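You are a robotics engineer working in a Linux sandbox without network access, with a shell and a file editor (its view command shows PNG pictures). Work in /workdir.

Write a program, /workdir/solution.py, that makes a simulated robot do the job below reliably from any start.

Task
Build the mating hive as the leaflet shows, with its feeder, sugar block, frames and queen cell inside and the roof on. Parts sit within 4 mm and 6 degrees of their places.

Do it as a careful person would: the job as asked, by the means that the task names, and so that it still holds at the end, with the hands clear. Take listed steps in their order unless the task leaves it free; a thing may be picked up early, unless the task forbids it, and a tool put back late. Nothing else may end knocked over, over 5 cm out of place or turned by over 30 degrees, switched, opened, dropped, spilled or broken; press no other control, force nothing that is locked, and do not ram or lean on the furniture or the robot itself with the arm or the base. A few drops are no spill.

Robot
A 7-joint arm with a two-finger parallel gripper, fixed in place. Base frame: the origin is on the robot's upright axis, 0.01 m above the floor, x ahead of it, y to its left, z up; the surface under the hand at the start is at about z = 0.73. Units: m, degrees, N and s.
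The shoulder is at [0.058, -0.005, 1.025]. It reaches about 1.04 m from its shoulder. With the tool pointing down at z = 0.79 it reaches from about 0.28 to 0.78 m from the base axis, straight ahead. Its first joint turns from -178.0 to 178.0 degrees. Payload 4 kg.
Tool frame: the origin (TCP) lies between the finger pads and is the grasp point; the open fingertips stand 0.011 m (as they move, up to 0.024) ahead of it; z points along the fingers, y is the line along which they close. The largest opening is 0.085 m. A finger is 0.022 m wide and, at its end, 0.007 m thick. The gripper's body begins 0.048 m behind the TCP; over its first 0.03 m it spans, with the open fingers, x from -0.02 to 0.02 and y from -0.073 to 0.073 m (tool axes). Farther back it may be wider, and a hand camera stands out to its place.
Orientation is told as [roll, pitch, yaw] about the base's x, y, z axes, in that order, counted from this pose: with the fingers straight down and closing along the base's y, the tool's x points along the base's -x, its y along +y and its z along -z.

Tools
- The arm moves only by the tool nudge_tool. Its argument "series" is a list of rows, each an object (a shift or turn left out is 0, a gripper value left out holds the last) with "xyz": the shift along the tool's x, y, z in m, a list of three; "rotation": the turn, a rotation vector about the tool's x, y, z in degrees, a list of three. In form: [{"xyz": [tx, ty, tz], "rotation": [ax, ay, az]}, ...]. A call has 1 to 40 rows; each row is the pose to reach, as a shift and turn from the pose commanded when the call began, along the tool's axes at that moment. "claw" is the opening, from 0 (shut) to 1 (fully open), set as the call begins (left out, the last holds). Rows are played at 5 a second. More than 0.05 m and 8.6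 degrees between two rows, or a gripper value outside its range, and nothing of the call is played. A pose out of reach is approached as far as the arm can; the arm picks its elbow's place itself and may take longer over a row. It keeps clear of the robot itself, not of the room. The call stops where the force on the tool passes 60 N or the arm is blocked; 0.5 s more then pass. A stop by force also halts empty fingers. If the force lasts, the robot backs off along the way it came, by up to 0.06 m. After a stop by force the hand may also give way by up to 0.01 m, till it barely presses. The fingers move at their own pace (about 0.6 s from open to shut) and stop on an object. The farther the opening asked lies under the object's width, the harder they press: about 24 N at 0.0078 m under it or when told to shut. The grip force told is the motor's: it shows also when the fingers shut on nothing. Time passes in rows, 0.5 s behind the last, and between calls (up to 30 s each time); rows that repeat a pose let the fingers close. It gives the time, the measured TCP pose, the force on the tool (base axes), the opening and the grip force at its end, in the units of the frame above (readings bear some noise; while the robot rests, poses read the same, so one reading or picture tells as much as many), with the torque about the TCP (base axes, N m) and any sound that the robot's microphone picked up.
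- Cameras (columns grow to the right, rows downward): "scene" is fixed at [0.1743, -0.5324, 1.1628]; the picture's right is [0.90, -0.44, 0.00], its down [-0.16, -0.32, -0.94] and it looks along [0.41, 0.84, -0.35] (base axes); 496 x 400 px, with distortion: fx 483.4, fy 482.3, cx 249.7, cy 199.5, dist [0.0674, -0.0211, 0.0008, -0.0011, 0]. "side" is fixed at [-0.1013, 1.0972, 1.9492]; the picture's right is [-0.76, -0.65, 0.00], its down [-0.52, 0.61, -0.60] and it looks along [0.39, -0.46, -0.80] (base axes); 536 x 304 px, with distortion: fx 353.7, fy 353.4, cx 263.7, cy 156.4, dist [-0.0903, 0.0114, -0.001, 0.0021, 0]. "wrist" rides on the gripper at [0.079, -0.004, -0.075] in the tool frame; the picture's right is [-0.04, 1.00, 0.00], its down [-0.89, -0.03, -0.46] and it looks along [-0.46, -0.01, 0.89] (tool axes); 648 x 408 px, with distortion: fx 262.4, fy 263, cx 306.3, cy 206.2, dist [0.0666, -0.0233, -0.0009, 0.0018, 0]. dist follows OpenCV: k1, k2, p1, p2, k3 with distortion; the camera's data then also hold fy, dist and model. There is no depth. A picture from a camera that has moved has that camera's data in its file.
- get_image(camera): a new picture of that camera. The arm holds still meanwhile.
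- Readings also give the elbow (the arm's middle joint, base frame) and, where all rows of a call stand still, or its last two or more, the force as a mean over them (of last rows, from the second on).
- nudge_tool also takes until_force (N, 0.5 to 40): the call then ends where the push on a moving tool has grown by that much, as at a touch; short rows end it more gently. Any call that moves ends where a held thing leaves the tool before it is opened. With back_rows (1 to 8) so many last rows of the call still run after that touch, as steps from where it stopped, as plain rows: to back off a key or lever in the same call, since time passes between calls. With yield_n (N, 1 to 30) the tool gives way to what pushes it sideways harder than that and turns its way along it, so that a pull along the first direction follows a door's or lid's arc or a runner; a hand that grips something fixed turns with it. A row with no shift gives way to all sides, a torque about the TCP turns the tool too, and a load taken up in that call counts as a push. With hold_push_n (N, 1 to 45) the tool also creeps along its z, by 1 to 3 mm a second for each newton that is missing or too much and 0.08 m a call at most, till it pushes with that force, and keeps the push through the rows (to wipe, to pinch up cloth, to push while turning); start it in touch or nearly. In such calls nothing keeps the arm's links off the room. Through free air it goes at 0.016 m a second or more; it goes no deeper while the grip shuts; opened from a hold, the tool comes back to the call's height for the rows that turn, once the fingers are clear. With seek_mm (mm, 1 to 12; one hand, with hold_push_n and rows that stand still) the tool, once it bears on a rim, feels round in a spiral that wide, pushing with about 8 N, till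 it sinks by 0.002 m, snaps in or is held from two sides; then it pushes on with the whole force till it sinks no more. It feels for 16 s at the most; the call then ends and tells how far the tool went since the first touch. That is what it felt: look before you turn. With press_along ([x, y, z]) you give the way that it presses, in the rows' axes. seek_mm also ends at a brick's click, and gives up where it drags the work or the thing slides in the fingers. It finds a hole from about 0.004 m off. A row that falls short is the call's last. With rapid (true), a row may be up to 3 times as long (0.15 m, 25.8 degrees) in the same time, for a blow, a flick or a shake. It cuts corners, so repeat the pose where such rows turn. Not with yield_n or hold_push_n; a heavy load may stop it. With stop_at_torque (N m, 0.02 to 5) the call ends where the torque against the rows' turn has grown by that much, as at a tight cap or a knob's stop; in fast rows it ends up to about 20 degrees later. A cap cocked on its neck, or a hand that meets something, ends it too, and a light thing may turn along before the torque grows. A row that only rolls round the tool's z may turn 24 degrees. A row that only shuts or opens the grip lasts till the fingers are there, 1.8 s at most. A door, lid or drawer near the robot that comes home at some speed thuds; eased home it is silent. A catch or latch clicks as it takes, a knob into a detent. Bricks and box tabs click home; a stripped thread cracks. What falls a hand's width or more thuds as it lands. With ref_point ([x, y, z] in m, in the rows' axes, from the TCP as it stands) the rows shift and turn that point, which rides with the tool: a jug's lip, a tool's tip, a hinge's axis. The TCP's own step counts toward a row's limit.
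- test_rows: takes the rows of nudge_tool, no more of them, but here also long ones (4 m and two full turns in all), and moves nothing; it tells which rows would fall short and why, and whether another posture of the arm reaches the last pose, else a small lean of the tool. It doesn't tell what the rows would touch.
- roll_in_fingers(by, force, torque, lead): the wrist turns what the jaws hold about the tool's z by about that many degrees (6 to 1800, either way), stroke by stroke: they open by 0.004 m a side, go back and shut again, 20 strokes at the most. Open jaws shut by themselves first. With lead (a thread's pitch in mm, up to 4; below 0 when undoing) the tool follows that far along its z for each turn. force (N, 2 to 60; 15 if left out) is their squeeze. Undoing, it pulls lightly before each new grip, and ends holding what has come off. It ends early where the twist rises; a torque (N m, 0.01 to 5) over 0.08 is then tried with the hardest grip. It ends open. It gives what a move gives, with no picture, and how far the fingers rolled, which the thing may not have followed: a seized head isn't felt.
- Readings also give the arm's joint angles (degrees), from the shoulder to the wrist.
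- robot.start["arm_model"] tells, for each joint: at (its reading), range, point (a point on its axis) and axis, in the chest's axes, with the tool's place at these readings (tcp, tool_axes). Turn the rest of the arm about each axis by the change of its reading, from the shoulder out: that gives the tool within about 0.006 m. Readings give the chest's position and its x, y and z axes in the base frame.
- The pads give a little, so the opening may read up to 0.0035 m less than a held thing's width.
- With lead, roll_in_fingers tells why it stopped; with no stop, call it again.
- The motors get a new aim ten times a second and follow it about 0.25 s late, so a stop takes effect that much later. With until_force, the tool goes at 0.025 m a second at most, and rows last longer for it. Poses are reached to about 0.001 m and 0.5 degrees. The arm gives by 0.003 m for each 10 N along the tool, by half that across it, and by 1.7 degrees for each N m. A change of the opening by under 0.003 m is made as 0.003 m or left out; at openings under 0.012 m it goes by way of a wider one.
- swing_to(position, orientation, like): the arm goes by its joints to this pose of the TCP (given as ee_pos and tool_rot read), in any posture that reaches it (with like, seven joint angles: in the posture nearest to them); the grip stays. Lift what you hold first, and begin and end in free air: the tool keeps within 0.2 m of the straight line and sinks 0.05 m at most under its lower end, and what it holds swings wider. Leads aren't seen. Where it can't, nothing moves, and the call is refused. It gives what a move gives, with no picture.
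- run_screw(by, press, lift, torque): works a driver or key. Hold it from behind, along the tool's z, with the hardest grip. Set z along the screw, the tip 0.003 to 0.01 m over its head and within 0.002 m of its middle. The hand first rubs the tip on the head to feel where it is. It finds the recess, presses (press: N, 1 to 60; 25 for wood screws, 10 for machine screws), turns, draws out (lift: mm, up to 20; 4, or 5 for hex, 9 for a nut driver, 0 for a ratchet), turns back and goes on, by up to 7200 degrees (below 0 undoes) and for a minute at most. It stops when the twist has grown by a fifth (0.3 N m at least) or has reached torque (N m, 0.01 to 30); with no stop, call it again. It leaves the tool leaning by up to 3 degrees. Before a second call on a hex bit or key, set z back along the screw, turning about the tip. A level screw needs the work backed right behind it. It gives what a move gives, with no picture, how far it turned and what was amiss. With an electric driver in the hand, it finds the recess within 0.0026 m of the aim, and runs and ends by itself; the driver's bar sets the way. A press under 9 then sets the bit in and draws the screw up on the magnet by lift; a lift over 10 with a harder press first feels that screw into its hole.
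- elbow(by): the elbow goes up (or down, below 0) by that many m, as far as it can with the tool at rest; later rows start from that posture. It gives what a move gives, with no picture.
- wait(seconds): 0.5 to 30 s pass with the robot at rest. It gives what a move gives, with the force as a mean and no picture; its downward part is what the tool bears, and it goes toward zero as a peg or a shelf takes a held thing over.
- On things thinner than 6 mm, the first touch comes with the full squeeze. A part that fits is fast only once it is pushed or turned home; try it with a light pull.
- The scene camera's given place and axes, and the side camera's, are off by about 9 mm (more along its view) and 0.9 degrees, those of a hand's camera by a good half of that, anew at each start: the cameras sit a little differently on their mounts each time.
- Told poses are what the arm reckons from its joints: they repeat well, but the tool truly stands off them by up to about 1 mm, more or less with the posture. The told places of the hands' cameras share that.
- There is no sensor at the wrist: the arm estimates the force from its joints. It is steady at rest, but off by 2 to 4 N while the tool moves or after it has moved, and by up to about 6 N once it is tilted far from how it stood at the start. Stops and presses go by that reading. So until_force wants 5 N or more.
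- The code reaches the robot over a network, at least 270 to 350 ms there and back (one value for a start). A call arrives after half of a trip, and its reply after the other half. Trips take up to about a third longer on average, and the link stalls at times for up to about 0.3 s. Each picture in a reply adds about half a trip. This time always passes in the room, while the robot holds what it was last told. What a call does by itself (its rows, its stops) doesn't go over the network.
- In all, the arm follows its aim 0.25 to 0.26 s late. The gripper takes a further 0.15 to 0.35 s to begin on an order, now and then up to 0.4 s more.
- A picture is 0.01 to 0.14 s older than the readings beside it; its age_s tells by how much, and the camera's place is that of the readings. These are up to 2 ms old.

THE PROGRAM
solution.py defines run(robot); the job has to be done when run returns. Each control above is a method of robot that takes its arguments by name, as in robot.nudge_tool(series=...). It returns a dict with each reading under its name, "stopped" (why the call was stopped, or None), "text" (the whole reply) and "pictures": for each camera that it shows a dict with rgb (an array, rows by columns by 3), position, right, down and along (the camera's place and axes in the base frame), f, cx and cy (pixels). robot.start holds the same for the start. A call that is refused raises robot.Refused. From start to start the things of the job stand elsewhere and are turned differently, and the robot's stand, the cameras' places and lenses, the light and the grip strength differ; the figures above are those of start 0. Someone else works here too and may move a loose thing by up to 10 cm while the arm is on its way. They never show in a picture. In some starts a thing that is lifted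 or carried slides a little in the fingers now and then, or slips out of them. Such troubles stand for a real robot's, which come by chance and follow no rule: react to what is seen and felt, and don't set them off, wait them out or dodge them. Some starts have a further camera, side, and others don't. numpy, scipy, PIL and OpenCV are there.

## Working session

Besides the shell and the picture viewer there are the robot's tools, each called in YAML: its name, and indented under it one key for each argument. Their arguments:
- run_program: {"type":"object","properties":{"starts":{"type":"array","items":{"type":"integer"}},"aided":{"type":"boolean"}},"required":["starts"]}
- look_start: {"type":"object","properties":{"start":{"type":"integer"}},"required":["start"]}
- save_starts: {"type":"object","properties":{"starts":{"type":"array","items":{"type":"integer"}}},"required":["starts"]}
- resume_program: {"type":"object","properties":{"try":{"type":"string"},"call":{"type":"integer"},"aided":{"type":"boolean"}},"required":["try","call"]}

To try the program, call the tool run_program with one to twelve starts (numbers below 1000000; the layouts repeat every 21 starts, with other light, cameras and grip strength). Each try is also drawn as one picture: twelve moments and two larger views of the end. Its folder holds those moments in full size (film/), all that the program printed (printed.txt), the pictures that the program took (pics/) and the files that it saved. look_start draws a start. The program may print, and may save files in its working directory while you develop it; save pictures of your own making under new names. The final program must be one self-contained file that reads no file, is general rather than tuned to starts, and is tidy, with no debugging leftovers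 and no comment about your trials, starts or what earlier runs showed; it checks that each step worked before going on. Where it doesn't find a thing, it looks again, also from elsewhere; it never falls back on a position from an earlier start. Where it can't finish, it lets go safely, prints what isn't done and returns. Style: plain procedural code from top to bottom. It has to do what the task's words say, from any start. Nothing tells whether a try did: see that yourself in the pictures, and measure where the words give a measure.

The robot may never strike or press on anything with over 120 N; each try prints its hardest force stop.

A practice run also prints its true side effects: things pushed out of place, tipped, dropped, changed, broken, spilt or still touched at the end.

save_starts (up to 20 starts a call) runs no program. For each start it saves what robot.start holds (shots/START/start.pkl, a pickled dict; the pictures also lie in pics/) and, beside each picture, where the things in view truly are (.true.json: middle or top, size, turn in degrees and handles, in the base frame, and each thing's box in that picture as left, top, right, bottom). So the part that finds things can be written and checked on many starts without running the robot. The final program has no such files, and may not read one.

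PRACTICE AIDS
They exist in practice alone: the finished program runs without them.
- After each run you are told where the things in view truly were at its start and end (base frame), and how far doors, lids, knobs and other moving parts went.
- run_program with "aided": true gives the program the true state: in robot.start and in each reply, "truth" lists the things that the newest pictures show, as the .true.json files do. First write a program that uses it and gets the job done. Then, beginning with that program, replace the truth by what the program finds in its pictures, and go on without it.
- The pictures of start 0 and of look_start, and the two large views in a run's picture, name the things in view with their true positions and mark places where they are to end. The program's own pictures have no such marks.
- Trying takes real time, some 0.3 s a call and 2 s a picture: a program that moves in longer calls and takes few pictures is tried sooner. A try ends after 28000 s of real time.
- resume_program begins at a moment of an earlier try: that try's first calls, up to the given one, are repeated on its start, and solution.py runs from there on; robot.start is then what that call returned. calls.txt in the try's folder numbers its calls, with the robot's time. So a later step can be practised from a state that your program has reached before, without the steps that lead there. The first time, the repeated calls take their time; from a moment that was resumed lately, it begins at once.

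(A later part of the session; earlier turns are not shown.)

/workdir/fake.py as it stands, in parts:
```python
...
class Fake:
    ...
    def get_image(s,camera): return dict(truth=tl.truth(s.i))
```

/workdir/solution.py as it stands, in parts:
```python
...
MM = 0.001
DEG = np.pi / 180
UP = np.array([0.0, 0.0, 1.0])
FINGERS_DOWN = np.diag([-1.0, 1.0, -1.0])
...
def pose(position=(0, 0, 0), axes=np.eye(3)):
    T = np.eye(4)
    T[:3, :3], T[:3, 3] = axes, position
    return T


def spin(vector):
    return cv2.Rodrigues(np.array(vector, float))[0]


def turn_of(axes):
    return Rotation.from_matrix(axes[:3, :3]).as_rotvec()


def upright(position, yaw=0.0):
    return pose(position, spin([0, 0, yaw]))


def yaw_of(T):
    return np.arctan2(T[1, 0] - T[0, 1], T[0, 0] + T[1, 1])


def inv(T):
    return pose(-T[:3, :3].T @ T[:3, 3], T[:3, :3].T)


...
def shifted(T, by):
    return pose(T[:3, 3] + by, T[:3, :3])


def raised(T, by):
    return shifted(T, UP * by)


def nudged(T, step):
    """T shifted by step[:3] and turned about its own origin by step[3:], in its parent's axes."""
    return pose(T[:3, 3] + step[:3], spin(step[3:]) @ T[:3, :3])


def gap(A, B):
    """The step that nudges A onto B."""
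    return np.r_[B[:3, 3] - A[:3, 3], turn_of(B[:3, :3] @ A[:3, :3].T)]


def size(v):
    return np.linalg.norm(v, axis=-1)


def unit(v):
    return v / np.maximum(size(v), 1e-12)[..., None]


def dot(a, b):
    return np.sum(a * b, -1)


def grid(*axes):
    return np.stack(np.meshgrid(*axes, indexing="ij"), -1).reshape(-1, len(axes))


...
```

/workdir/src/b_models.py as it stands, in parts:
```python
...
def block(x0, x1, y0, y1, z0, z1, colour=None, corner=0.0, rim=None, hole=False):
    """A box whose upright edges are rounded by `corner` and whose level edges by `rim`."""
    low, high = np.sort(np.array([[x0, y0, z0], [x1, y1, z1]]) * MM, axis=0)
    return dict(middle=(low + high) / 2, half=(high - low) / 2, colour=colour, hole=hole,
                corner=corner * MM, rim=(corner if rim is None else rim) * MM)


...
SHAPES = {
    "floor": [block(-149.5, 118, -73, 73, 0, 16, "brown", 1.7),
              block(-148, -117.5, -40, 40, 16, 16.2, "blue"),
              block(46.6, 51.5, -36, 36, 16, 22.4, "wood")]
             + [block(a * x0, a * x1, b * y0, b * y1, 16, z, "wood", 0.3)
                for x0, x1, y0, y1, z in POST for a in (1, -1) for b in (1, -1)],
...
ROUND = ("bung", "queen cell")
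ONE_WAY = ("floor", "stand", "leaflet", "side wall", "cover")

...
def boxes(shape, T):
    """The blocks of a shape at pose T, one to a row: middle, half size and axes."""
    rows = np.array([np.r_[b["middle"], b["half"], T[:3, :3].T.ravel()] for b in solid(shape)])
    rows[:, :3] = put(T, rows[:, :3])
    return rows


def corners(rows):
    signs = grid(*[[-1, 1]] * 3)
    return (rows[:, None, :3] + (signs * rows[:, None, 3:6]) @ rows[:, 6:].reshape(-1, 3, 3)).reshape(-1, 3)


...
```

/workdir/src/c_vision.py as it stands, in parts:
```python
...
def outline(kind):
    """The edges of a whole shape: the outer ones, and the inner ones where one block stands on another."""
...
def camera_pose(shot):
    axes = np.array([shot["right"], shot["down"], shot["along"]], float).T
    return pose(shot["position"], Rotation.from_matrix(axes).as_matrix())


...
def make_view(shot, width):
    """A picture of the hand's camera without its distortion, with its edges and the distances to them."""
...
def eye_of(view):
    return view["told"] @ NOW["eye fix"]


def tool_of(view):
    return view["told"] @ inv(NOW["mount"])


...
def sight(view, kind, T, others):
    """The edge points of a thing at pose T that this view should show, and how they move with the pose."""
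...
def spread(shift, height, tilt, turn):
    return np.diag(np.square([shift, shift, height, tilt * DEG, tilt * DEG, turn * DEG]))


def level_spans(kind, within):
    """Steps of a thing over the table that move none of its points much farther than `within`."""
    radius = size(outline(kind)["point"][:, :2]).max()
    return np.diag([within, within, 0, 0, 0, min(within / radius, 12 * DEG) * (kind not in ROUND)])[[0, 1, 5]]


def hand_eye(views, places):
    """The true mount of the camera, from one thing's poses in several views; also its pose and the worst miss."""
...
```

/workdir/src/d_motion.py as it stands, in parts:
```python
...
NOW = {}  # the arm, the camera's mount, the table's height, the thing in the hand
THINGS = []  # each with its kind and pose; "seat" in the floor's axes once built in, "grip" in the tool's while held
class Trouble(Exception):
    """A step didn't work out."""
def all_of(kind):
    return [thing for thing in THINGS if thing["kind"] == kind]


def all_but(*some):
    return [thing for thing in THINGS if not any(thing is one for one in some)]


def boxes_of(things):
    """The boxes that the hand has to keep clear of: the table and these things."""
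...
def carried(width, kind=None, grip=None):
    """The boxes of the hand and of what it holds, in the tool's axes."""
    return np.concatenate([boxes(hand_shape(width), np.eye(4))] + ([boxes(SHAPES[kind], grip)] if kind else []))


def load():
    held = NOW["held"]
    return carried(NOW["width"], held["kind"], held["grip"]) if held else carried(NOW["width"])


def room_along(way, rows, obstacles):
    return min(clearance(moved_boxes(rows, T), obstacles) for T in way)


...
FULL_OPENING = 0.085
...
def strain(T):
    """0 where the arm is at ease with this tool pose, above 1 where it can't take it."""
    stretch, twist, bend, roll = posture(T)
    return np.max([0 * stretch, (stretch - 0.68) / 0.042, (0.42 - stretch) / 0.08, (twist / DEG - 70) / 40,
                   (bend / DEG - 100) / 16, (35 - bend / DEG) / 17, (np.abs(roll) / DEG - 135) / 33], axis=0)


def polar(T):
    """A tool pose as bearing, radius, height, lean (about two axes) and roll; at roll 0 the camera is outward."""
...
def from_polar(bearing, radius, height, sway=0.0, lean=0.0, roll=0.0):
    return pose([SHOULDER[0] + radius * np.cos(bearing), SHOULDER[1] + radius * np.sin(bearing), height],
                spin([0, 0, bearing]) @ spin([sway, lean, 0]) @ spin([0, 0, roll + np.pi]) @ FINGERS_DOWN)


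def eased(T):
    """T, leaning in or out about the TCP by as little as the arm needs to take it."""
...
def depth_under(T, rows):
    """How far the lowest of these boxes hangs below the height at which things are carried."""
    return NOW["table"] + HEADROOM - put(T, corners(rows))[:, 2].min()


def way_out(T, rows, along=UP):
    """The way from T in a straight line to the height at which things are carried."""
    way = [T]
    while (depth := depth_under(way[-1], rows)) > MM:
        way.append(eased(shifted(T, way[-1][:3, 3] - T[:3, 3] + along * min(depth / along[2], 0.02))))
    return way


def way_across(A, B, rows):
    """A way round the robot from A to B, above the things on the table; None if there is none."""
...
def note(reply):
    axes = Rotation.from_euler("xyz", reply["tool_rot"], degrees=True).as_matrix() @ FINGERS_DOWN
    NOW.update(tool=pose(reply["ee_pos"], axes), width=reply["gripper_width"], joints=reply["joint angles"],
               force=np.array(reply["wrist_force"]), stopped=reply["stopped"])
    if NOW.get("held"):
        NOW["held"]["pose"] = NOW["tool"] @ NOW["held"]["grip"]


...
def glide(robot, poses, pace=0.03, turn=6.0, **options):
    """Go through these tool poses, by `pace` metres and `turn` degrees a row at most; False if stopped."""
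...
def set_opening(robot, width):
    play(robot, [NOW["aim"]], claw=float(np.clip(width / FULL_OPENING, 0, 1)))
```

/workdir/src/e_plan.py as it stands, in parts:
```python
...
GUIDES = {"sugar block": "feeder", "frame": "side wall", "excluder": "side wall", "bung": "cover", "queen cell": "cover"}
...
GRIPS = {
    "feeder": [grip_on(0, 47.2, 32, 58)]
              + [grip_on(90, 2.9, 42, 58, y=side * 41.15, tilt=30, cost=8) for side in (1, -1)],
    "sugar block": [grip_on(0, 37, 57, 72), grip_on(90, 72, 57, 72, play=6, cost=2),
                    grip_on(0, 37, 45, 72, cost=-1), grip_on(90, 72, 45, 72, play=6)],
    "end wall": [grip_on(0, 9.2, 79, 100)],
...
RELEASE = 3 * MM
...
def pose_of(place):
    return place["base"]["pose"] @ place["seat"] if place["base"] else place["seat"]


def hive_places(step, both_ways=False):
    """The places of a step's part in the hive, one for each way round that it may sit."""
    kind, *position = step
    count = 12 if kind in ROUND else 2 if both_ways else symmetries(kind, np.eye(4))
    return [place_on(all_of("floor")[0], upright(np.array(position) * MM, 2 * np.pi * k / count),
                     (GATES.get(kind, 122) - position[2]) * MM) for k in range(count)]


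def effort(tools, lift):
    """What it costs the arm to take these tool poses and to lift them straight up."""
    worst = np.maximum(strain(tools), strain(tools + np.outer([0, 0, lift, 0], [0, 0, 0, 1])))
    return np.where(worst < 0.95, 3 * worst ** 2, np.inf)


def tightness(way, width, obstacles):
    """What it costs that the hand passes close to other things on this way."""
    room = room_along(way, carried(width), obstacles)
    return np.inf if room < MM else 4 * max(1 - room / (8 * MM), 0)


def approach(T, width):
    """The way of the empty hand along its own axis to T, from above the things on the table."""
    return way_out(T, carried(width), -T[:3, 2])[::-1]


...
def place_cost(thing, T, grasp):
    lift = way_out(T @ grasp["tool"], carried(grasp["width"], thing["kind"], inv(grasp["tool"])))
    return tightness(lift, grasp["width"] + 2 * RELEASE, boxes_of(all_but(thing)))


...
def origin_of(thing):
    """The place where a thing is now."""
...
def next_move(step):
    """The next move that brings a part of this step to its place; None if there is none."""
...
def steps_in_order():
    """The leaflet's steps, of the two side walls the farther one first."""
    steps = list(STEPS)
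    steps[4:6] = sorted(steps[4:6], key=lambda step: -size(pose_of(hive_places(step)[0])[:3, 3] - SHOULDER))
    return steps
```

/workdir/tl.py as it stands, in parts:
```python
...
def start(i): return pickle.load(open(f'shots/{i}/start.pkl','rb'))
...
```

```bash
cd /workdir; python - <<'E'
s=open('src/e_plan.py').read()
s=s.replace('''    room = room_along(way, carried(width), obstacles)
    return np.inf if room < MM else 4 * max(1 - room / (8 * MM), 0)
''','''    hand = carried(width)
    fingers, body = room_along(way, hand[:4], obstacles), room_along(way, hand[4:], obstacles)
    if fingers < MM or body < 3 * MM:
        return np.inf
    return 2 * max(1 - fingers / (6 * MM), 0) + 4 * max(1 - body / (15 * MM), 0)
''')
open('src/e_plan.py','w').write(s)
s=open('src/d_motion.py').read()
s+='''

def move(robot, poses, **options):
    if not glide(robot, poses, **options):
        raise Trouble("the arm was stopped: " + (NOW["stopped"] or "it fell short"))


def feel(robot, poses, pace=0.004, force=8):
    """Go through these tool poses slowly; False if the hand met something."""
    return glide(robot, poses, pace, 2.0, until_force=force)


def rise(robot):
    """Go straight up to the height at which things are carried."""
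    way = way_out(NOW["aim"], load())
    if len(way) > 1:
        move(robot, way[1:], pace=0.012, turn=3.0)


def travel(robot, T):
    """Go to a tool pose above the things on the table."""
    rise(robot)
    way = way_across(NOW["aim"], T, load())
    if way is None:
        raise Trouble("no free way")
    move(robot, way, pace=0.035, turn=7.5)
    if abs(NOW["joints"][2]) > 30:
        note(robot.elbow(by=0.15))


def unwind(robot, T):
    """Take the plain posture, with the elbow up, at the tool pose T."""
    bearing, *_, roll = polar(T)
    turn = Rotation.from_matrix(T[:3, :3] @ FINGERS_DOWN).as_euler("xyz", degrees=True)
    note(robot.swing_to(position=T[:3, 3].tolist(), orientation=turn.tolist(),
                        like=[bearing / DEG, 20, 0, 85, 0, 70, -roll / DEG]))
    NOW["aim"] = NOW["tool"] if NOW["stopped"] else T
'''
open('src/d_motion.py','w').write(s)
E
cat > src/f_look.py <<'E'


# ---------------------------------------------------------------- keeping track of the things

def model_of(thing):
    """The shape by which a thing is recognised, and the things that it stands for."""
    if thing["kind"] == "floor":
        return "hive", [thing] + [t for t in THINGS if "seat" in t]
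    return thing["kind"], [thing]


def update_hive():
    """The hive's shape is the floor's with those of the parts built in so far."""
    SHAPES["hive"] = SHAPES["floor"] + [dict(b, middle=b["middle"] + t["seat"][:3, 3])
                                        for t in THINGS if "seat" in t for b in SHAPES[t["kind"]]]
    outline.cache_clear()


def relocate(thing, T):
    """Note a new pose for a thing, and for those that stand on it."""
    riders = [t for t in all_but(thing, NOW["held"]) if "seat" in t and thing["kind"] == "floor"
              or t["kind"] in GRIPS and origin_of(t)["base"] is thing]
    for rider in riders:
        rider["pose"] = T @ inv(thing["pose"]) @ rider["pose"]
    thing["pose"] = T


def measure(views, thing, T, within, doubt):
    name, group = model_of(thing)
    return fit(views, name, T, all_but(*group), level_spans(name, within), doubt)


def convincing(result):
    return result["expected"] > 5 and result["support"] > 0.45 and result["paint"] > 0.5


def measure_grip(view):
    """See how the held part sits between the fingers: as it was taken, or slid and turned between the pads."""
    held, tool = NOW["held"], tool_of(view)
    T = tool @ held["first grip"]
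    axes = np.array([unit(np.cross(tool[:3, 1], T[:3, 2])), tool[:3, 1], T[:3, 2]]).T
    lever = np.block([[axes, np.cross(axes.T, T[:3, 3] - tool[:3, 3]).T], [np.zeros((3, 3)), axes]])
    results = []
    for sure, spans in (([0.8, 0.5, 0.4, 0.2, 0.12, 0.25], [2, 0, 0]), ([4, 0.5, 4, 0.2, 4, 0.25], [14, 14, 14])):
        units = np.repeat([MM, DEG], 3)
        steps = np.eye(6)[[0, 2, 4]] * units * np.array(spans)[:, None]
        results.append(fit([view], held["kind"], T, [], steps @ lever.T, lever @ np.diag((sure * units) ** 2) @ lever.T))
    firm, slid = results
    has_slid = convincing(slid) and slid["support"] > firm["support"] + 0.1
    held["grip"] = inv(tool) @ (slid if has_slid else firm)["pose"]
    held["pose"] = NOW["tool"] @ held["grip"]
    trace("grip", firm, slid, has_slid)
    if has_slid:
        held["first grip"] = held["grip"]


def look(robot):
    NOW["view"] = make_view(robot.get_image(camera="wrist")["pictures"]["wrist"], NOW["width"])
    if NOW["held"]:
        measure_grip(NOW["view"])
    return NOW["view"]


def blur_from(T, thing):
    """How unsure a thing's position would be after a look from the tool pose T."""
    name, group = model_of(thing)
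    others = [dict(t, pose=T @ t["grip"]) if t is NOW["held"] else t for t in all_but(*group)]
    s = sight(dict(NOW["view"], told=T @ NOW["mount"], width=NOW["width"]), name, thing["pose"], others)
    rates = dot(s["rates"].swapaxes(1, 2), s["normal"][:, None])
    doubt = np.linalg.inv(rates.T @ (rates * 0.1 * s["weight"][:, None]) + np.linalg.inv(spread(0.01, 0.001, 0.2, 3)))
    return np.sqrt(doubt[0, 0] + doubt[1, 1] + doubt[5, 5] * 0.01 * (name not in ROUND))


def lookouts(thing, T):
    """Tool poses near T from which the camera sees a thing well, the best first."""
    rows, obstacles = load(), boxes_of(all_but(NOW["held"]))
    offsets = [np.zeros(3)] + [spin([0, 0, k * np.pi / 4]) @ [far, 0, up] for k in range(8)
                               for far, up in ((0.06, 0.0), (0.13, 0.03))]
    options = [(eased(shifted(T, offset)), size(offset)) for offset in offsets]
    options = [(blur_from(P, thing) * (1 + 4 * far), P) for P, far in options if strain(P) < 1
               and depth_under(P, rows) < 0.012 and room_along([P], rows, obstacles) > 0.015]
    return [P for _, P in sorted(options, key=lambda option: option[0])]


def confirm(robot, thing, T):
    """Look at a thing from near the tool pose T, and seek it if it isn't there; False if it had moved far."""
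    before = thing["pose"]
    for lookout in lookouts(thing, T)[:2]:
        travel(robot, lookout)
        result = measure([look(robot)], thing, before, 0.008, spread(0.01, 0.001, 0.15, 4))
        trace("confirm", thing, result)
        if convincing(result):
            relocate(thing, result["pose"])
            return True
    seek(robot, thing)
    return False


def track(view, thing):
    """Correct a thing's pose a little by a close view; False if the view shows that it isn't there."""
    result = measure([view], thing, thing["pose"], 0.002, spread(0.0015, 0.0007, 0.12, 0.8))
    trace("track", thing, result)
    if convincing(result):
        relocate(thing, result["pose"])
    return result["expected"] < 30 or result["support"] > 0.3


def guide_offset(view, kind):
    """How far the parts that take up this kind of part stand off their own places."""
    offsets = [np.zeros(3)]
    for guide in all_of(GUIDES.get(kind)):
        result = measure([view], guide, guide["pose"], 0.001, spread(0.0006, 0.0003, 0.05, 0.3))
        trace("guide", guide, result)
        if convincing(result):
            offsets.append(gap(guide["pose"], result["pose"])[:3] * [1, 1, 0])
    return np.mean(offsets[1:] or offsets, axis=0)
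E
cat > src/h_job.py <<'E'


# ---------------------------------------------------------------- taking and placing a part

SQUEEZE = 8 * MM
PROBES = [(0, 0), (0, 0), (1, 0), (-1, 0), (0, 1), (0, -1), (1, 1), (-1, -1), (1, -1), (-1, 1)]


def let_go(robot, width):
    NOW["held"] = None
    set_opening(robot, width + 2 * RELEASE)


def pick(robot, thing, grasp):
    """Take a thing and lift it."""
    opening = grasp["width"] + 2 * grasp["play"]
    rise(robot)
    set_opening(robot, opening)
    if not confirm(robot, thing, approach(thing["pose"] @ grasp["tool"], opening)[0]):
        raise Trouble(f"the {thing['kind']} had moved")
    way = approach(thing["pose"] @ grasp["tool"], opening)
    top = corners(boxes(SHAPES[thing["kind"]], thing["pose"]))[:, 2].max()
    near = [T for T in way if T[2, 3] > top + 0.035] or way[:1]
    travel(robot, way[0])
    if not feel(robot, near) or not track(look(robot), thing):
        raise Trouble(f"the way to the {thing['kind']} isn't as it was")
    tool = thing["pose"] @ grasp["tool"]
    if not feel(robot, [shifted(tool, -tool[:3, 2] * size(gap(tool, near[-1])[:3])), tool], 0.003):
        raise Trouble(f"the fingers met something at the {thing['kind']}")
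    set_opening(robot, grasp["width"] - SQUEEZE)
    trace("closed", thing, grasp)
    if not -0.004 < NOW["width"] - grasp["width"] < 0.003:
        set_opening(robot, opening)
        raise Trouble(f"the fingers missed the {thing['kind']}")
    centred = inv(grasp["tool"])
    thing["grip"] = thing["first grip"] = nudged(centred, gap(centred, inv(NOW["tool"]) @ thing["pose"]) * [1, 0, 1, 0, 1, 0])
    thing["width"], NOW["held"] = NOW["width"], thing
    look(robot)
    rise(robot)


def still_held():
    """Raise a trouble if the part has slipped out of the fingers."""
    held = NOW["held"]
    if held["width"] - NOW["width"] > min(0.003, held["width"] / 2):
        raise Trouble(f"the {held['kind']} slipped out")


def lower_in(robot, place):
    """Lower the held part into its place from just above it, trying a little aside where it catches."""
    held, base = NOW["held"], place["base"]
    height, offset = place["gate"] + 0.006, np.zeros(3)

    def tool_at(level, aside=(0, 0)):
        T = pose_of(place)
        return shifted(T, offset + T[:3, :2] @ aside + UP * level) @ inv(held["grip"])

    def inspect():
        still_held()
        view = look(robot)
        if base and not track(view, base):
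            raise Trouble(f"the {base['kind']} has moved")
        return view

    if not feel(robot, way_out(tool_at(height), load())[::-1]):
        raise Trouble(f"the way of the {held['kind']} is blocked")
    for probe in PROBES:
        aside = np.array(probe) * 0.9 * MM
        for _ in range(3):
            view = inspect()
            offset = guide_offset(view, held["kind"]) if base and base["kind"] == "floor" else offset
            miss = gap(NOW["aim"], tool_at(height))
            trace("aim", held, miss)
            if size(miss[:3]) < 0.002 and size(miss[3:]) < DEG:
                break
            move(robot, [tool_at(height)], pace=0.004, turn=1.5)
        levels = [level for level in (height - 0.018,) if level > 0.01] + [-0.0015]
        free = feel(robot, [tool_at(height - 0.003, aside)], 0.0015, 6)
        for level in levels:
            free = free and feel(robot, [tool_at(level, aside)], 0.0015 if height - level < 0.03 else 0.003, 6)
            inspect()
            left = held["pose"][2, 3] - pose_of(place)[2, 3]
            trace("lowered", held, place, level, free)
            if not free or left > max(level, 0) + 0.0015:
                break
        tilt = size(gap(held["pose"], pose_of(place))[3:5])
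        if left < 0.002 and tilt < 2 * DEG:
            return
        height = min(left + 0.008, place["gate"] + 0.006) + 0.1 * tilt
        move(robot, [raised(NOW["aim"], height - left + max(NOW["tool"][2, 3] - NOW["aim"][2, 3], 0))], pace=0.003)
    raise Trouble(f"the {held['kind']} doesn't go in")


def put_down(robot, places):
    """Bring the held part to the best of these places and leave it there; gives that place."""
    held = NOW["held"]
    for _ in range(4):
        grasp = dict(tool=inv(held["grip"]), width=held["width"])
        costs = [effort(pose_of(p) @ grasp["tool"], p["gate"] + 0.006) for p in places]
        costs = [cost + place_cost(held, pose_of(p), grasp) if cost < np.inf else cost for cost, p in zip(costs, places)]
        if min(costs) == np.inf:
            raise Trouble(f"the {held['kind']} can't be placed with this grip")
        place = places[np.argmin(costs)]
        if not place["base"] or confirm(robot, place["base"], way_out(pose_of(place) @ grasp["tool"], load())[-1]):
            break
    travel(robot, way_out(pose_of(place) @ inv(held["grip"]), load())[-1])
    lower_in(robot, place)
    let_go(robot, held["width"])
    held["pose"] = pose_of(place)
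    rise(robot)
    return place


def do_step(robot, step):
    """Build one part in."""
    for _ in range(8):
        try:
            plan = next_move(step)
            trace("plan", step, plan)
            if plan is None:
                raise Trouble(f"no way to move the {step[0]}")
            thing = plan["thing"]
            pick(robot, thing, plan["grasp"])
            place = put_down(robot, [plan["place"]] if plan.get("parking") else hive_places(step))
            if not plan.get("parking"):
                thing["seat"] = place["seat"]
                update_hive()
                trace("placed", thing, look(robot))
                return True
        except Trouble as trouble:
            print(step[0] + ":", trouble)
            if plan is None:
                return False
            if NOW["held"] and NOW["held"]["width"] - NOW["width"] < 0.003:
                return False
            NOW["held"] = None
            set_opening(robot, NOW["width"] + 0.012)
            rise(robot)
            seek(robot, thing)
    return False


def run(robot):
    NOW.clear()
    THINGS.clear()
    NOW["held"] = None
    note(robot.start)
    NOW.update({"aim": NOW["tool"], "eye fix": np.eye(4), "mount": inv(NOW["tool"]) @ camera_pose(robot.start["pictures"]["wrist"])})
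    find_everything(robot)
    for step in steps_in_order():
        if not do_step(robot, step):
            print("not done:", step)
            return
E
cat > src/g_find.py <<'E'


# ---------------------------------------------------------------- finding the things

def viewpoint(target, distance, roll, lean, sway=0, lift=12):
    """The tool pose that has the target `lift` degrees above the middle of the camera's picture."""
    axes = from_polar(polar(pose(target))[0], 0, 0, sway * DEG, -lean * DEG, roll * DEG)[:3, :3]
    camera = pose(axes=axes) @ NOW["mount"]
    return pose(target - distance * camera[:3, :3] @ [0, -np.sin(lift * DEG), np.cos(lift * DEG)] - camera[:3, 3], axes)


def survey(robot):
    """Pictures of the whole work area, from well above it."""
    views = []
    for turn in np.arange(-2, 3) * 26 * DEG:
        target = from_polar(NOW["bearing"] + turn, 0.68, NOW["table"])[:3, 3]
        travel(robot, viewpoint(target, 0.42, 0, 24, lift=8))
        views.append(look(robot))
    return views


def calibrate(robot, floor):
    """Find how the camera sits on the hand, and the table's height, from five views of the hive's floor."""
    middle, rows, obstacles = raised(floor["pose"], 0.06)[:3, 3], load(), boxes_of(THINGS)
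    angles = grid(np.arange(-130, 131, 26), np.arange(0, 46, 9), [-24, -12, 0, 12, 24])
    tools = np.array([viewpoint(middle, 0.27, *a) for a in angles])
    usable = [size(a[1:]) < 44 and strain(T) < 0.7 and depth_under(T, rows) < -0.02
              and room_along([T], rows, obstacles) > 0.019 for a, T in zip(angles, tools)]
    angles, tools = angles[usable] * [0.3, 1, 1], tools[usable]
    chosen, views = [np.argmin(angles[:, 0])], []
    while len(chosen) < 5:
        chosen.append(np.argmax(size(angles[:, None] - angles[chosen]).min(1)))
    for k in sorted(chosen):
        travel(robot, tools[k])
        views.append(look(robot))
    T = floor["pose"]
    for depths in ([0, -0.008, 0.008, -0.016, 0.016], [0]):
        results = [max((fit([view], "floor", shifted(T, depth * eye_of(view)[:3, 2]), [], level_spans("floor", 0.012),
                            spread(0.01, 0.006, 1, 2)) for depth in depths), key=lambda r: r["support"]) for view in views]
        NOW["eye fix"], T, worst = hand_eye(views, [r["pose"] for r in results])
    trace("calibrated", results, worst, T)
    floor["pose"], NOW["table"] = upright(T[:3, 3], yaw_of(T)), T[2, 3]
    return views, worst < 4 and all(convincing(r) for r in results)


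def find_everything(robot):
    scene = robot.start["pictures"]["scene"]
    middle = scene["position"] + np.array(scene["along"]) * (0.8 - scene["position"][2]) / scene["along"][2]
    NOW.update(bearing=polar(pose(middle))[0], table=0.73)
    update_hive()
    move(robot, [raised(NOW["aim"], 0.08)])
    unwind(robot, from_polar(NOW["bearing"] - 52 * DEG, 0.5, 1.1))
    set_opening(robot, FULL_OPENING)
    views = survey(robot)
    detect(robot, views)
    footprints = np.concatenate([corners(boxes(SHAPES[t["kind"]][:1], t["pose"])) for t in THINGS if t["kind"] != "leaflet"])
    NOW["table edges"] = ConvexHull(footprints[:, :2]).equations
E
cat > dev.py <<'E'


import pickle as _pickle, time as _time, traceback as _tb
np.set_printoptions(precision=1, suppress=True, linewidth=190, floatmode='fixed')
_run = run
_K6 = np.array([1e3, 1e3, 1e3, 57.3, 57.3, 57.3])
_TR = []
def _r(r): return '%.2f/%d/%.2f' % (r['support'], r['expected'], r['paint'])
def _say(*a):
    _TR.append('%4d %6.1f ' % (NOW['L'].calls, NOW['L'].t) + ' '.join(str(x) for x in a)); open('trace.txt', 'a').write(_TR[-1] + '\n')
def _own(T, g): return np.r_[g[:3] @ T[:3, :3], g[3:] @ T[:3, :3]] * _K6
def trace(what, *a):
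    if what == 'grip':
        h = NOW['held']; tool = tool_of(NOW['view']); T = tool @ h['first grip']
        _say('  grip', _r(a[0]), _own(T, gap(T, a[0]['pose'])), _r(a[1]), _own(T, gap(T, a[1]['pose'])), 'SLID' if a[2] else '', 'pic', NOW['L'].pics)
    elif what in ('confirm', 'track', 'guide'): _say(' ', what, a[0]['kind'], _r(a[1]), _own(a[0]['pose'], gap(a[0]['pose'], a[1]['pose'])), 'pic', NOW['L'].pics)
    elif what == 'closed': _say(' closed', '%.1f of %.1f' % (NOW['width'] * 1e3, a[1]['width'] * 1e3), 'F', NOW['force'])
    elif what == 'aim': _say(' aim', _own(a[0]['pose'], a[1]), 'arm', _own(a[0]['pose'], gap(NOW['aim'], NOW['tool'])), 'F', NOW['force'])
    elif what == 'lowered': _say(' lowered to %.1f' % (a[2] * 1e3), 'free' if a[3] else 'STOP', _own(a[0]['pose'], gap(pose_of(a[1]), a[0]['pose'])), 'arm', _own(a[0]['pose'], gap(NOW['aim'], NOW['tool'])), 'F', NOW['force'])
    elif what == 'plan':
        p = a[1]; _say('PLAN', a[0], p and 'cost %.1f width %.1f tilt %.0f %s' % (p['cost'], p['grasp']['width'] * 1e3, np.degrees(np.arccos(-p['grasp']['tool'][2, 2])), 'PARK' if p.get('parking') else ''), 'q', np.array(NOW['joints']))
    elif what == 'placed':
        F = [t for t in _truth([NOW['L'].truth]) if t['kind'] == 'floor']
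        for t in _truth([NOW['L'].truth]):
            if t['kind'] == a[0]['kind'] and size(t['pose'][:2, 3] - a[0]['pose'][:2, 3]) < 0.015: _say('PLACED', t['kind'], _own(a[0]['pose'], gap(a[0]['pose'], t['pose']))[:3], 'tilt', t['t']['tilt'], 'z', F and (t['pose'][2, 3] - F[0]['pose'][2, 3]).round(4))
    elif what == 'calibrated': _say('CAL', [_r(r) for r in a[0]], 'worst %.1f' % a[1], gap(np.eye(4), NOW['eye fix']) * _K6, 'z %.4f' % a[2][2, 3], turn_of(spin([0, 0, -yaw_of(a[2])]) @ a[2][:3, :3]) / DEG)
    else: _say(what, *a)
_print = print
def print(*a): _print(*a); _say('PRINT', *a)
_KIND={'hive floor':'floor','notched hive wall':'side wall','entrance wall':'entrance wall','end wall':'end wall','comb frame':'frame','queen excluder':'excluder','hive feeder':'feeder','sugar block':'sugar block','inner cover':'cover','queen cell':'queen cell','feed hole bung':'bung','hive roof':'roof','plug block':'plug block','hive parts stand':'stand','leaflet':'leaflet'}
def _truth(lists):
    out = []
    for l in lists:
        new = []
        for t in l or []:
            if t['name'] in _KIND:
                k = _KIND[t['name']]; P = upright(np.r_[t['centre'][:2], t['foot_top_z'][0]], t['yaw'] * DEG)
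                if k == 'floor': P = P @ pose([0.016, 0, 0])
                if k == 'leaflet': P = P @ pose([0, -0.0225, 0.1328], spin([60.1 * DEG, 0, 0]))
                new.append(dict(kind=k, pose=P, t=t))
        out = [o for o in out if not any(n['kind'] == o['kind'] and (n['kind'] not in ('frame', 'side wall') or size(n['pose'][:3, 3] - o['pose'][:3, 3]) < 0.015) for n in new)] + new
    return out
class _Log:
    def __init__(s, robot):
        s._r = robot; s.Refused = robot.Refused; s.start = robot.start; s.log = [('start', {}, s._slim(robot.start), None)]; s.calls = 0; s.pics = 0; s.t = 0; s.truths = [robot.start.get('truth')]; s.truth = None
    def _slim(s, r):
        r = dict(r); r['pictures'] = {k: {a: b for a, b in p.items() if a != 'rgb'} for k, p in r.get('pictures', {}).items()}; return r
    def __getattr__(s, name):
        def call(**kw):
            NOW['L'] = s
            r = getattr(s._r, name)(**kw); s.calls += 1; s.t = r.get('t', s.t); x = dict(tool=NOW.get('tool'), width=NOW.get('width'), tag=NOW.get('tag'))
            if name == 'get_image':
                s.pics += 1; s.truth = r.get('truth'); s.truths.append(s.truth)
                x.update(things=[dict(t, held=t is NOW['held']) for t in THINGS], fix=NOW['eye fix'], table=NOW['table'])
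            s.log.append((name, kw, s._slim(r), x))
            odd = [l for l in r['text'].split('\n') if any(w in l for w in ('sound', 'heard', 'thud', 'click', 'out of reach'))]
            if odd or (r.get('stopped') and 'row\'s line' not in r['stopped']): _say('!!', name, r.get('stopped'), odd)
            return r
        return call
def run(robot):
    L = _Log(robot); t0 = _time.time()
    try: _run(L)
    except Exception: _print(_tb.format_exc()[-700:]); _say(_tb.format_exc())
    finally:
        _pickle.dump(L.log, open('log.pkl', 'wb')); _print('real', round(_time.time() - t0), 'cpu', round(_time.process_time()), 'pictures', L.pics, 'sim', round(L.t))
E
cat > aid.py <<'E'


def detect(robot, views):
    THINGS[:] = [dict(kind=t['kind'], pose=t['pose']) for t in _truth(robot.truths)]
    trace('known', sorted(t['kind'] for t in THINGS) if len(THINGS) != 18 else 'all')
    floor = all_of('floor')[0]; NOW['table'] = z = floor['pose'][2, 3]
    for k in range(3):
        more, ok = calibrate(robot, floor)
        if ok: break
        NOW['eye fix'] = np.eye(4); THINGS[:] = [dict(kind=t['kind'], pose=t['pose']) for t in _truth(robot.truths)]; floor = all_of('floor')[0]
    for t in all_but(floor): t['pose'] = raised(t['pose'], NOW['table'] - z)
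    NOW['dz'] = NOW['table'] - z
def seek(robot, thing):
    travel(robot, eased(viewpoint(thing['pose'][:3, 3], 0.42, 0, 15))); look(robot)
    c = [t for t in _truth(robot.truths) if t['kind'] == thing['kind'] and not any(size(o['pose'][:3, 3] - t['pose'][:3, 3]) < 0.012 for o in all_of(thing['kind']) if o is not thing)]
    t = min(c, key=lambda t: size(t['pose'][:3, 3] - thing['pose'][:3, 3]))
    trace('SEEK', thing['kind'], _own(thing['pose'], gap(thing['pose'], t['pose'])), t['t'])
    if t['t']['tilt'] > 10: raise RuntimeError('tipped')
    relocate(thing, raised(t['pose'], NOW['dz']))
E
sed -i 's/ONE_WAY = ("floor", /ONE_WAY = ("floor", "hive", /' src/b_models.py
cat > mk.sh <<'E'
#!/bin/sh
cd /workdir; cat src/*.py "$@" > solution.py; python -m py_compile solution.py && wc -l solution.py
E
chmod +x mk.sh; ./mk.sh dev.py aid.py
```

```text
1349 solution.py
```

run_program:
  starts: [0,2,3,16]
  aided: true

```text
start 0: the program ran to its end; ended at 965 s after 476 calls; force stops 0; side effects: nuc roof is still touched; picture: runs/010_start0/film.png
truly, at the start (base frame, m): hive floor middle [0.53, 0.476, 0.791], turned -89.0 degrees; notched hive wall middle [0.728, 0.09, 0.788], turned 114.0 degrees; notched hive wall middle [0.769, 0.109, 0.788], turned 114.0 degrees; entrance wall middle [0.619, 0.063, 0.788], turned 114.0 degrees; end wall middle [0.586, 0.136, 0.788], turned 114.0 degrees; comb frame middle [0.603, 0.099, 0.782], turned 114.0 degrees; comb frame middle [0.636, 0.026, 0.782], turned 114.0 degrees; comb frame middle [0.668, -0.046, 0.782], turned 114.0 degrees; queen excluder middle [0.652, -0.01, 0.782], turned 114.0 degrees; hive feeder middle [0.347, 0.539, 0.759], turned -75.0 degrees; sugar block middle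 [0.662, 0.258, 0.766], turned 103.0 degrees; inner cover middle [0.399, -0.005, 0.741], turned -77.0 degrees; queen cell middle [0.325, 0.349, 0.751], turned -125.0 degrees; feed hole bung middle [0.359, 0.242, 0.768], turned 13.0 degrees; hive roof middle [0.424, 0.788, 0.763], turned -142.0 degrees; hive parts stand middle [0.673, 0.065, 0.745], turned -66.0 degrees
truly, at the end (base frame, m): hive floor middle [0.53, 0.476, 0.791], turned -89.0 degrees; notched hive wall middle [0.59, 0.462, 0.796], turned -89.0 degrees; notched hive wall middle [0.47, 0.46, 0.796], turned -89.0 degrees; entrance wall middle [0.528, 0.566, 0.796], turned -89.0 degrees; end wall middle [0.531, 0.356, 0.796], turned 91.0 degrees; comb frame middle [0.529, 0.537, 0.802], turned -89.0 degrees; comb frame middle [0.53, 0.465, 0.802], turned 91.0 degrees; comb frame middle [0.53, 0.501, 0.802], turned 91.0 degrees; queen excluder middle [0.531, 0.434, 0.802], turned 91.0 degrees; hive feeder middle [0.532, 0.385, 0.775], turned 91.0 degrees; sugar block middle [0.532, 0.385, 0.786], turned 91.0 degrees; inner cover middle [0.53, 0.461, 0.857], turned -89.0 degrees; queen cell middle [0.53, 0.518, 0.845], turned 151.0 degrees; feed hole bung middle [0.531, 0.39, 0.86], turned -179.0 degrees; hive roof middle [0.53, 0.464, 0.886], turned -89.0 degrees; leaflet middle [0.808, 0.5, 0.863], turned -89.0 degrees
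roof: the roof doesn't go in
not done: ('roof', 0, 0, 103)
real 988 cpu 55 pictures 175 sim 965

start 2: the program ran to its end; ended at 712 s after 360 calls; force stops 0; side effects: nuc bung is still touched; picture: runs/010_start2/film.png
truly, at the start (base frame, m): hive floor middle [0.652, -0.083, 0.805], turned 83.0 degrees; notched hive wall middle [0.717, 0.19, 0.802], turned 83.0 degrees; notched hive wall middle [0.762, 0.184, 0.802], turned -96.0 degrees; entrance wall middle [0.611, 0.223, 0.802], turned 83.0 degrees; end wall middle [0.621, 0.302, 0.802], turned 83.0 degrees; comb frame middle [0.616, 0.263, 0.796], turned 83.0 degrees; comb frame middle [0.606, 0.183, 0.796], turned 83.0 degrees; comb frame middle [0.596, 0.104, 0.796], turned 83.0 degrees; queen excluder middle [0.601, 0.144, 0.796], turned -99.0 degrees; hive feeder middle [0.472, -0.057, 0.773], turned -103.0 degrees; sugar block middle [0.411, -0.135, 0.78], turned -2.0 degrees; inner cover middle [0.48, -0.406, 0.755], turned 92.0 degrees; queen cell middle [0.447, 0.046, 0.765], turned -39.0 degrees; feed hole bung middle [0.491, -0.254, 0.782], turned -103.0 degrees; hive roof middle [0.67, -0.463, 0.776], turned -81.0 degrees; plug block middle [0.488, -0.236, 0.761], turned -83.0 degrees
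truly, at the end (base frame, m): hive floor middle [0.652, -0.084, 0.805], turned 83.0 degrees; notched hive wall middle [0.713, -0.076, 0.81], turned 83.0 degrees; notched hive wall middle [0.594, -0.06, 0.81], turned 83.0 degrees; entrance wall middle [0.64, -0.172, 0.81], turned 83.0 degrees; end wall middle [0.667, 0.037, 0.81], turned 83.0 degrees; comb frame middle [0.644, -0.142, 0.816], turned 83.0 degrees; comb frame middle [0.649, -0.107, 0.816], turned 83.0 degrees; comb frame middle [0.653, -0.072, 0.816], turned 83.0 degrees; queen excluder middle [0.657, -0.04, 0.816], turned -97.0 degrees; hive feeder middle [0.664, 0.007, 0.789], turned -97.0 degrees; sugar block middle [0.663, 0.006, 0.8], turned -97.0 degrees; inner cover middle [0.657, -0.067, 0.88], turned 82.0 degrees; queen cell middle [0.447, 0.046, 0.765], turned -39.0 degrees; feed hole bung middle [0.667, 0.005, 0.883], turned -67.0 degrees; hive roof middle [0.67, -0.463, 0.776], turned -81.0 degrees; hive parts stand middle [0.658, 0.197, 0.759], turned -97.0 degrees
feeder: the way to the feeder isn't as it was
bung: the bung doesn't go in
not done: ('bung', 71.8, 0, 116.4)
real 682 cpu 41 pictures 125 sim 712

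start 3: the program ran to its end; ended at 145 s after 65 calls; force stops 0; side effects: none; picture: runs/010_start3/film.png
truly, at the start (base frame, m): hive floor middle [0.639, 0.014, 0.794], turned -60.0 degrees; notched hive wall middle [0.63, 0.367, 0.791], turned 103.0 degrees; notched hive wall middle [0.673, 0.377, 0.791], turned 103.0 degrees; entrance wall middle [0.5, 0.439, 0.791], turned 103.0 degrees; end wall middle [0.518, 0.362, 0.791], turned 103.0 degrees; comb frame middle [0.509, 0.4, 0.785], turned 103.0 degrees; comb frame middle [0.527, 0.323, 0.785], turned 103.0 degrees; comb frame middle [0.545, 0.245, 0.785], turned 103.0 degrees; queen excluder middle [0.536, 0.284, 0.785], turned -79.0 degrees; hive feeder middle [0.443, -0.123, 0.762], turned -177.0 degrees; sugar block middle [0.448, 0.095, 0.769], turned 127.0 degrees; inner cover middle [0.518, -0.338, 0.744], turned 93.0 degrees; queen cell middle [0.436, -0.039, 0.754], turned -87.0 degrees; feed hole bung middle [0.516, -0.082, 0.771], turned -136.0 degrees; hive roof middle [0.706, -0.298, 0.765], turned -79.0 degrees; hive parts stand middle [0.571, 0.353, 0.748], turned -77.0 degrees
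truly, at the end (base frame, m): hive floor middle [0.639, 0.014, 0.794], turned -60.0 degrees; notched hive wall middle [0.63, 0.367, 0.791], turned 103.0 degrees; notched hive wall middle [0.673, 0.377, 0.791], turned 103.0 degrees; entrance wall middle [0.5, 0.439, 0.791], turned 103.0 degrees; end wall middle [0.518, 0.362, 0.791], turned 103.0 degrees; comb frame middle [0.509, 0.4, 0.785], turned 103.0 degrees; comb frame middle [0.527, 0.323, 0.785], turned 103.0 degrees; comb frame middle [0.545, 0.245, 0.785], turned 103.0 degrees; queen excluder middle [0.536, 0.284, 0.785], turned -79.0 degrees; hive feeder middle [0.693, -0.079, 0.778], turned -50.0 degrees; sugar block middle [0.565, -0.103, 0.751], turned -60.0 degrees; inner cover middle [0.518, -0.338, 0.744], turned 93.0 degrees; queen cell middle [0.436, -0.039, 0.754], turned -87.0 degrees; feed hole bung middle [0.489, -0.091, 0.774], turned -150.0 degrees; hive roof middle [0.706, -0.298, 0.765], turned -79.0 degrees
sugar block: the arm was stopped: stopped in row 7: the held thing left the tool; the commanded pose is now the measured one
"it fell short"))
<run_path>.Trouble: the arm was stopped: stopped in row 7: the held thing left the tool; the commanded pose is now the measured one

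During handling of the above exception, another exception occurred:

Traceback (most recent call last):
  File "solution.py", line 1327, in run
    try: _run(L)
         ~~~~^^^
  File "solution.py", line 1263, in run
    if not do_step(robot, step):
           ~~~~~~~^^^^^^^^^^^^^
  File "solution.py", line 1251, in do_step
    seek(robot, thing)
    ~~~~^^^^^^^^^^^^^^
  File "solution.py", line 1348, in seek
    if t['t']['tilt'] > 10: raise RuntimeError('tipped')
                            ^^^^^^^^^^^^^^^^^^^^^^^^^^^^
RuntimeError: tipped

real 100 cpu 8 pictures 21 sim 144

start 16: the program ran to its end; ended at 389 s after 193 calls; force stops 0; side effects: nuc side1 is still touched; picture: runs/010_start16/film.png
truly, at the start (base frame, m): hive floor middle [0.628, -0.073, 0.803], turned -68.0 degrees; notched hive wall middle [0.577, 0.243, 0.8], turned 95.0 degrees; notched hive wall middle [0.622, 0.248, 0.8], turned 95.0 degrees; entrance wall middle [0.466, 0.253, 0.8], turned 95.0 degrees; end wall middle [0.459, 0.332, 0.8], turned -85.0 degrees; comb frame middle [0.462, 0.293, 0.794], turned 95.0 degrees; comb frame middle [0.47, 0.213, 0.794], turned 95.0 degrees; comb frame middle [0.477, 0.133, 0.794], turned 95.0 degrees; queen excluder middle [0.474, 0.173, 0.794], turned -86.0 degrees; hive feeder middle [0.763, -0.007, 0.771], turned -132.0 degrees; sugar block middle [0.484, -0.18, 0.778], turned -5.0 degrees; inner cover middle [0.584, -0.472, 0.753], turned -78.0 degrees; queen cell middle [0.847, -0.18, 0.763], turned -112.0 degrees; feed hole bung middle [0.745, 0.112, 0.78], turned -112.0 degrees; hive roof middle [0.751, -0.433, 0.774], turned -84.0 degrees; hive parts stand middle [0.518, 0.238, 0.757], turned -85.0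 degrees
truly, at the end (base frame, m): hive floor middle [0.604, -0.157, 0.803], turned -67.0 degrees; notched hive wall middle [0.668, -0.153, 0.913], turned -67.0 degrees; notched hive wall middle [0.622, 0.248, 0.8], turned 95.0 degrees; entrance wall middle [0.569, -0.076, 0.808], turned 113.0 degrees; end wall middle [0.652, -0.269, 0.808], turned -67.0 degrees; comb frame middle [0.462, 0.293, 0.794], turned 95.0 degrees; comb frame middle [0.47, 0.213, 0.794], turned 95.0 degrees; comb frame middle [0.477, 0.133, 0.794], turned 95.0 degrees; queen excluder middle [0.474, 0.173, 0.794], turned -86.0 degrees; hive feeder middle [0.641, -0.242, 0.787], turned -67.0 degrees; sugar block middle [0.641, -0.242, 0.798], turned -67.0 degrees; inner cover middle [0.584, -0.472, 0.753], turned -78.0 degrees; queen cell middle [0.847, -0.18, 0.763], turned -112.0 degrees; feed hole bung middle [0.745, 0.112, 0.78], turned -112.0 degrees; hive roof middle [0.751, -0.433, 0.774], turned -84.0 degrees; leaflet middle [0.984, -0.068, 0.875], turned -83.0 degrees
side wall: the side wall doesn't go in
not done: ('side wall', 0, 59.95, 16)
real 349 cpu 21 pictures 69 sim 389
```

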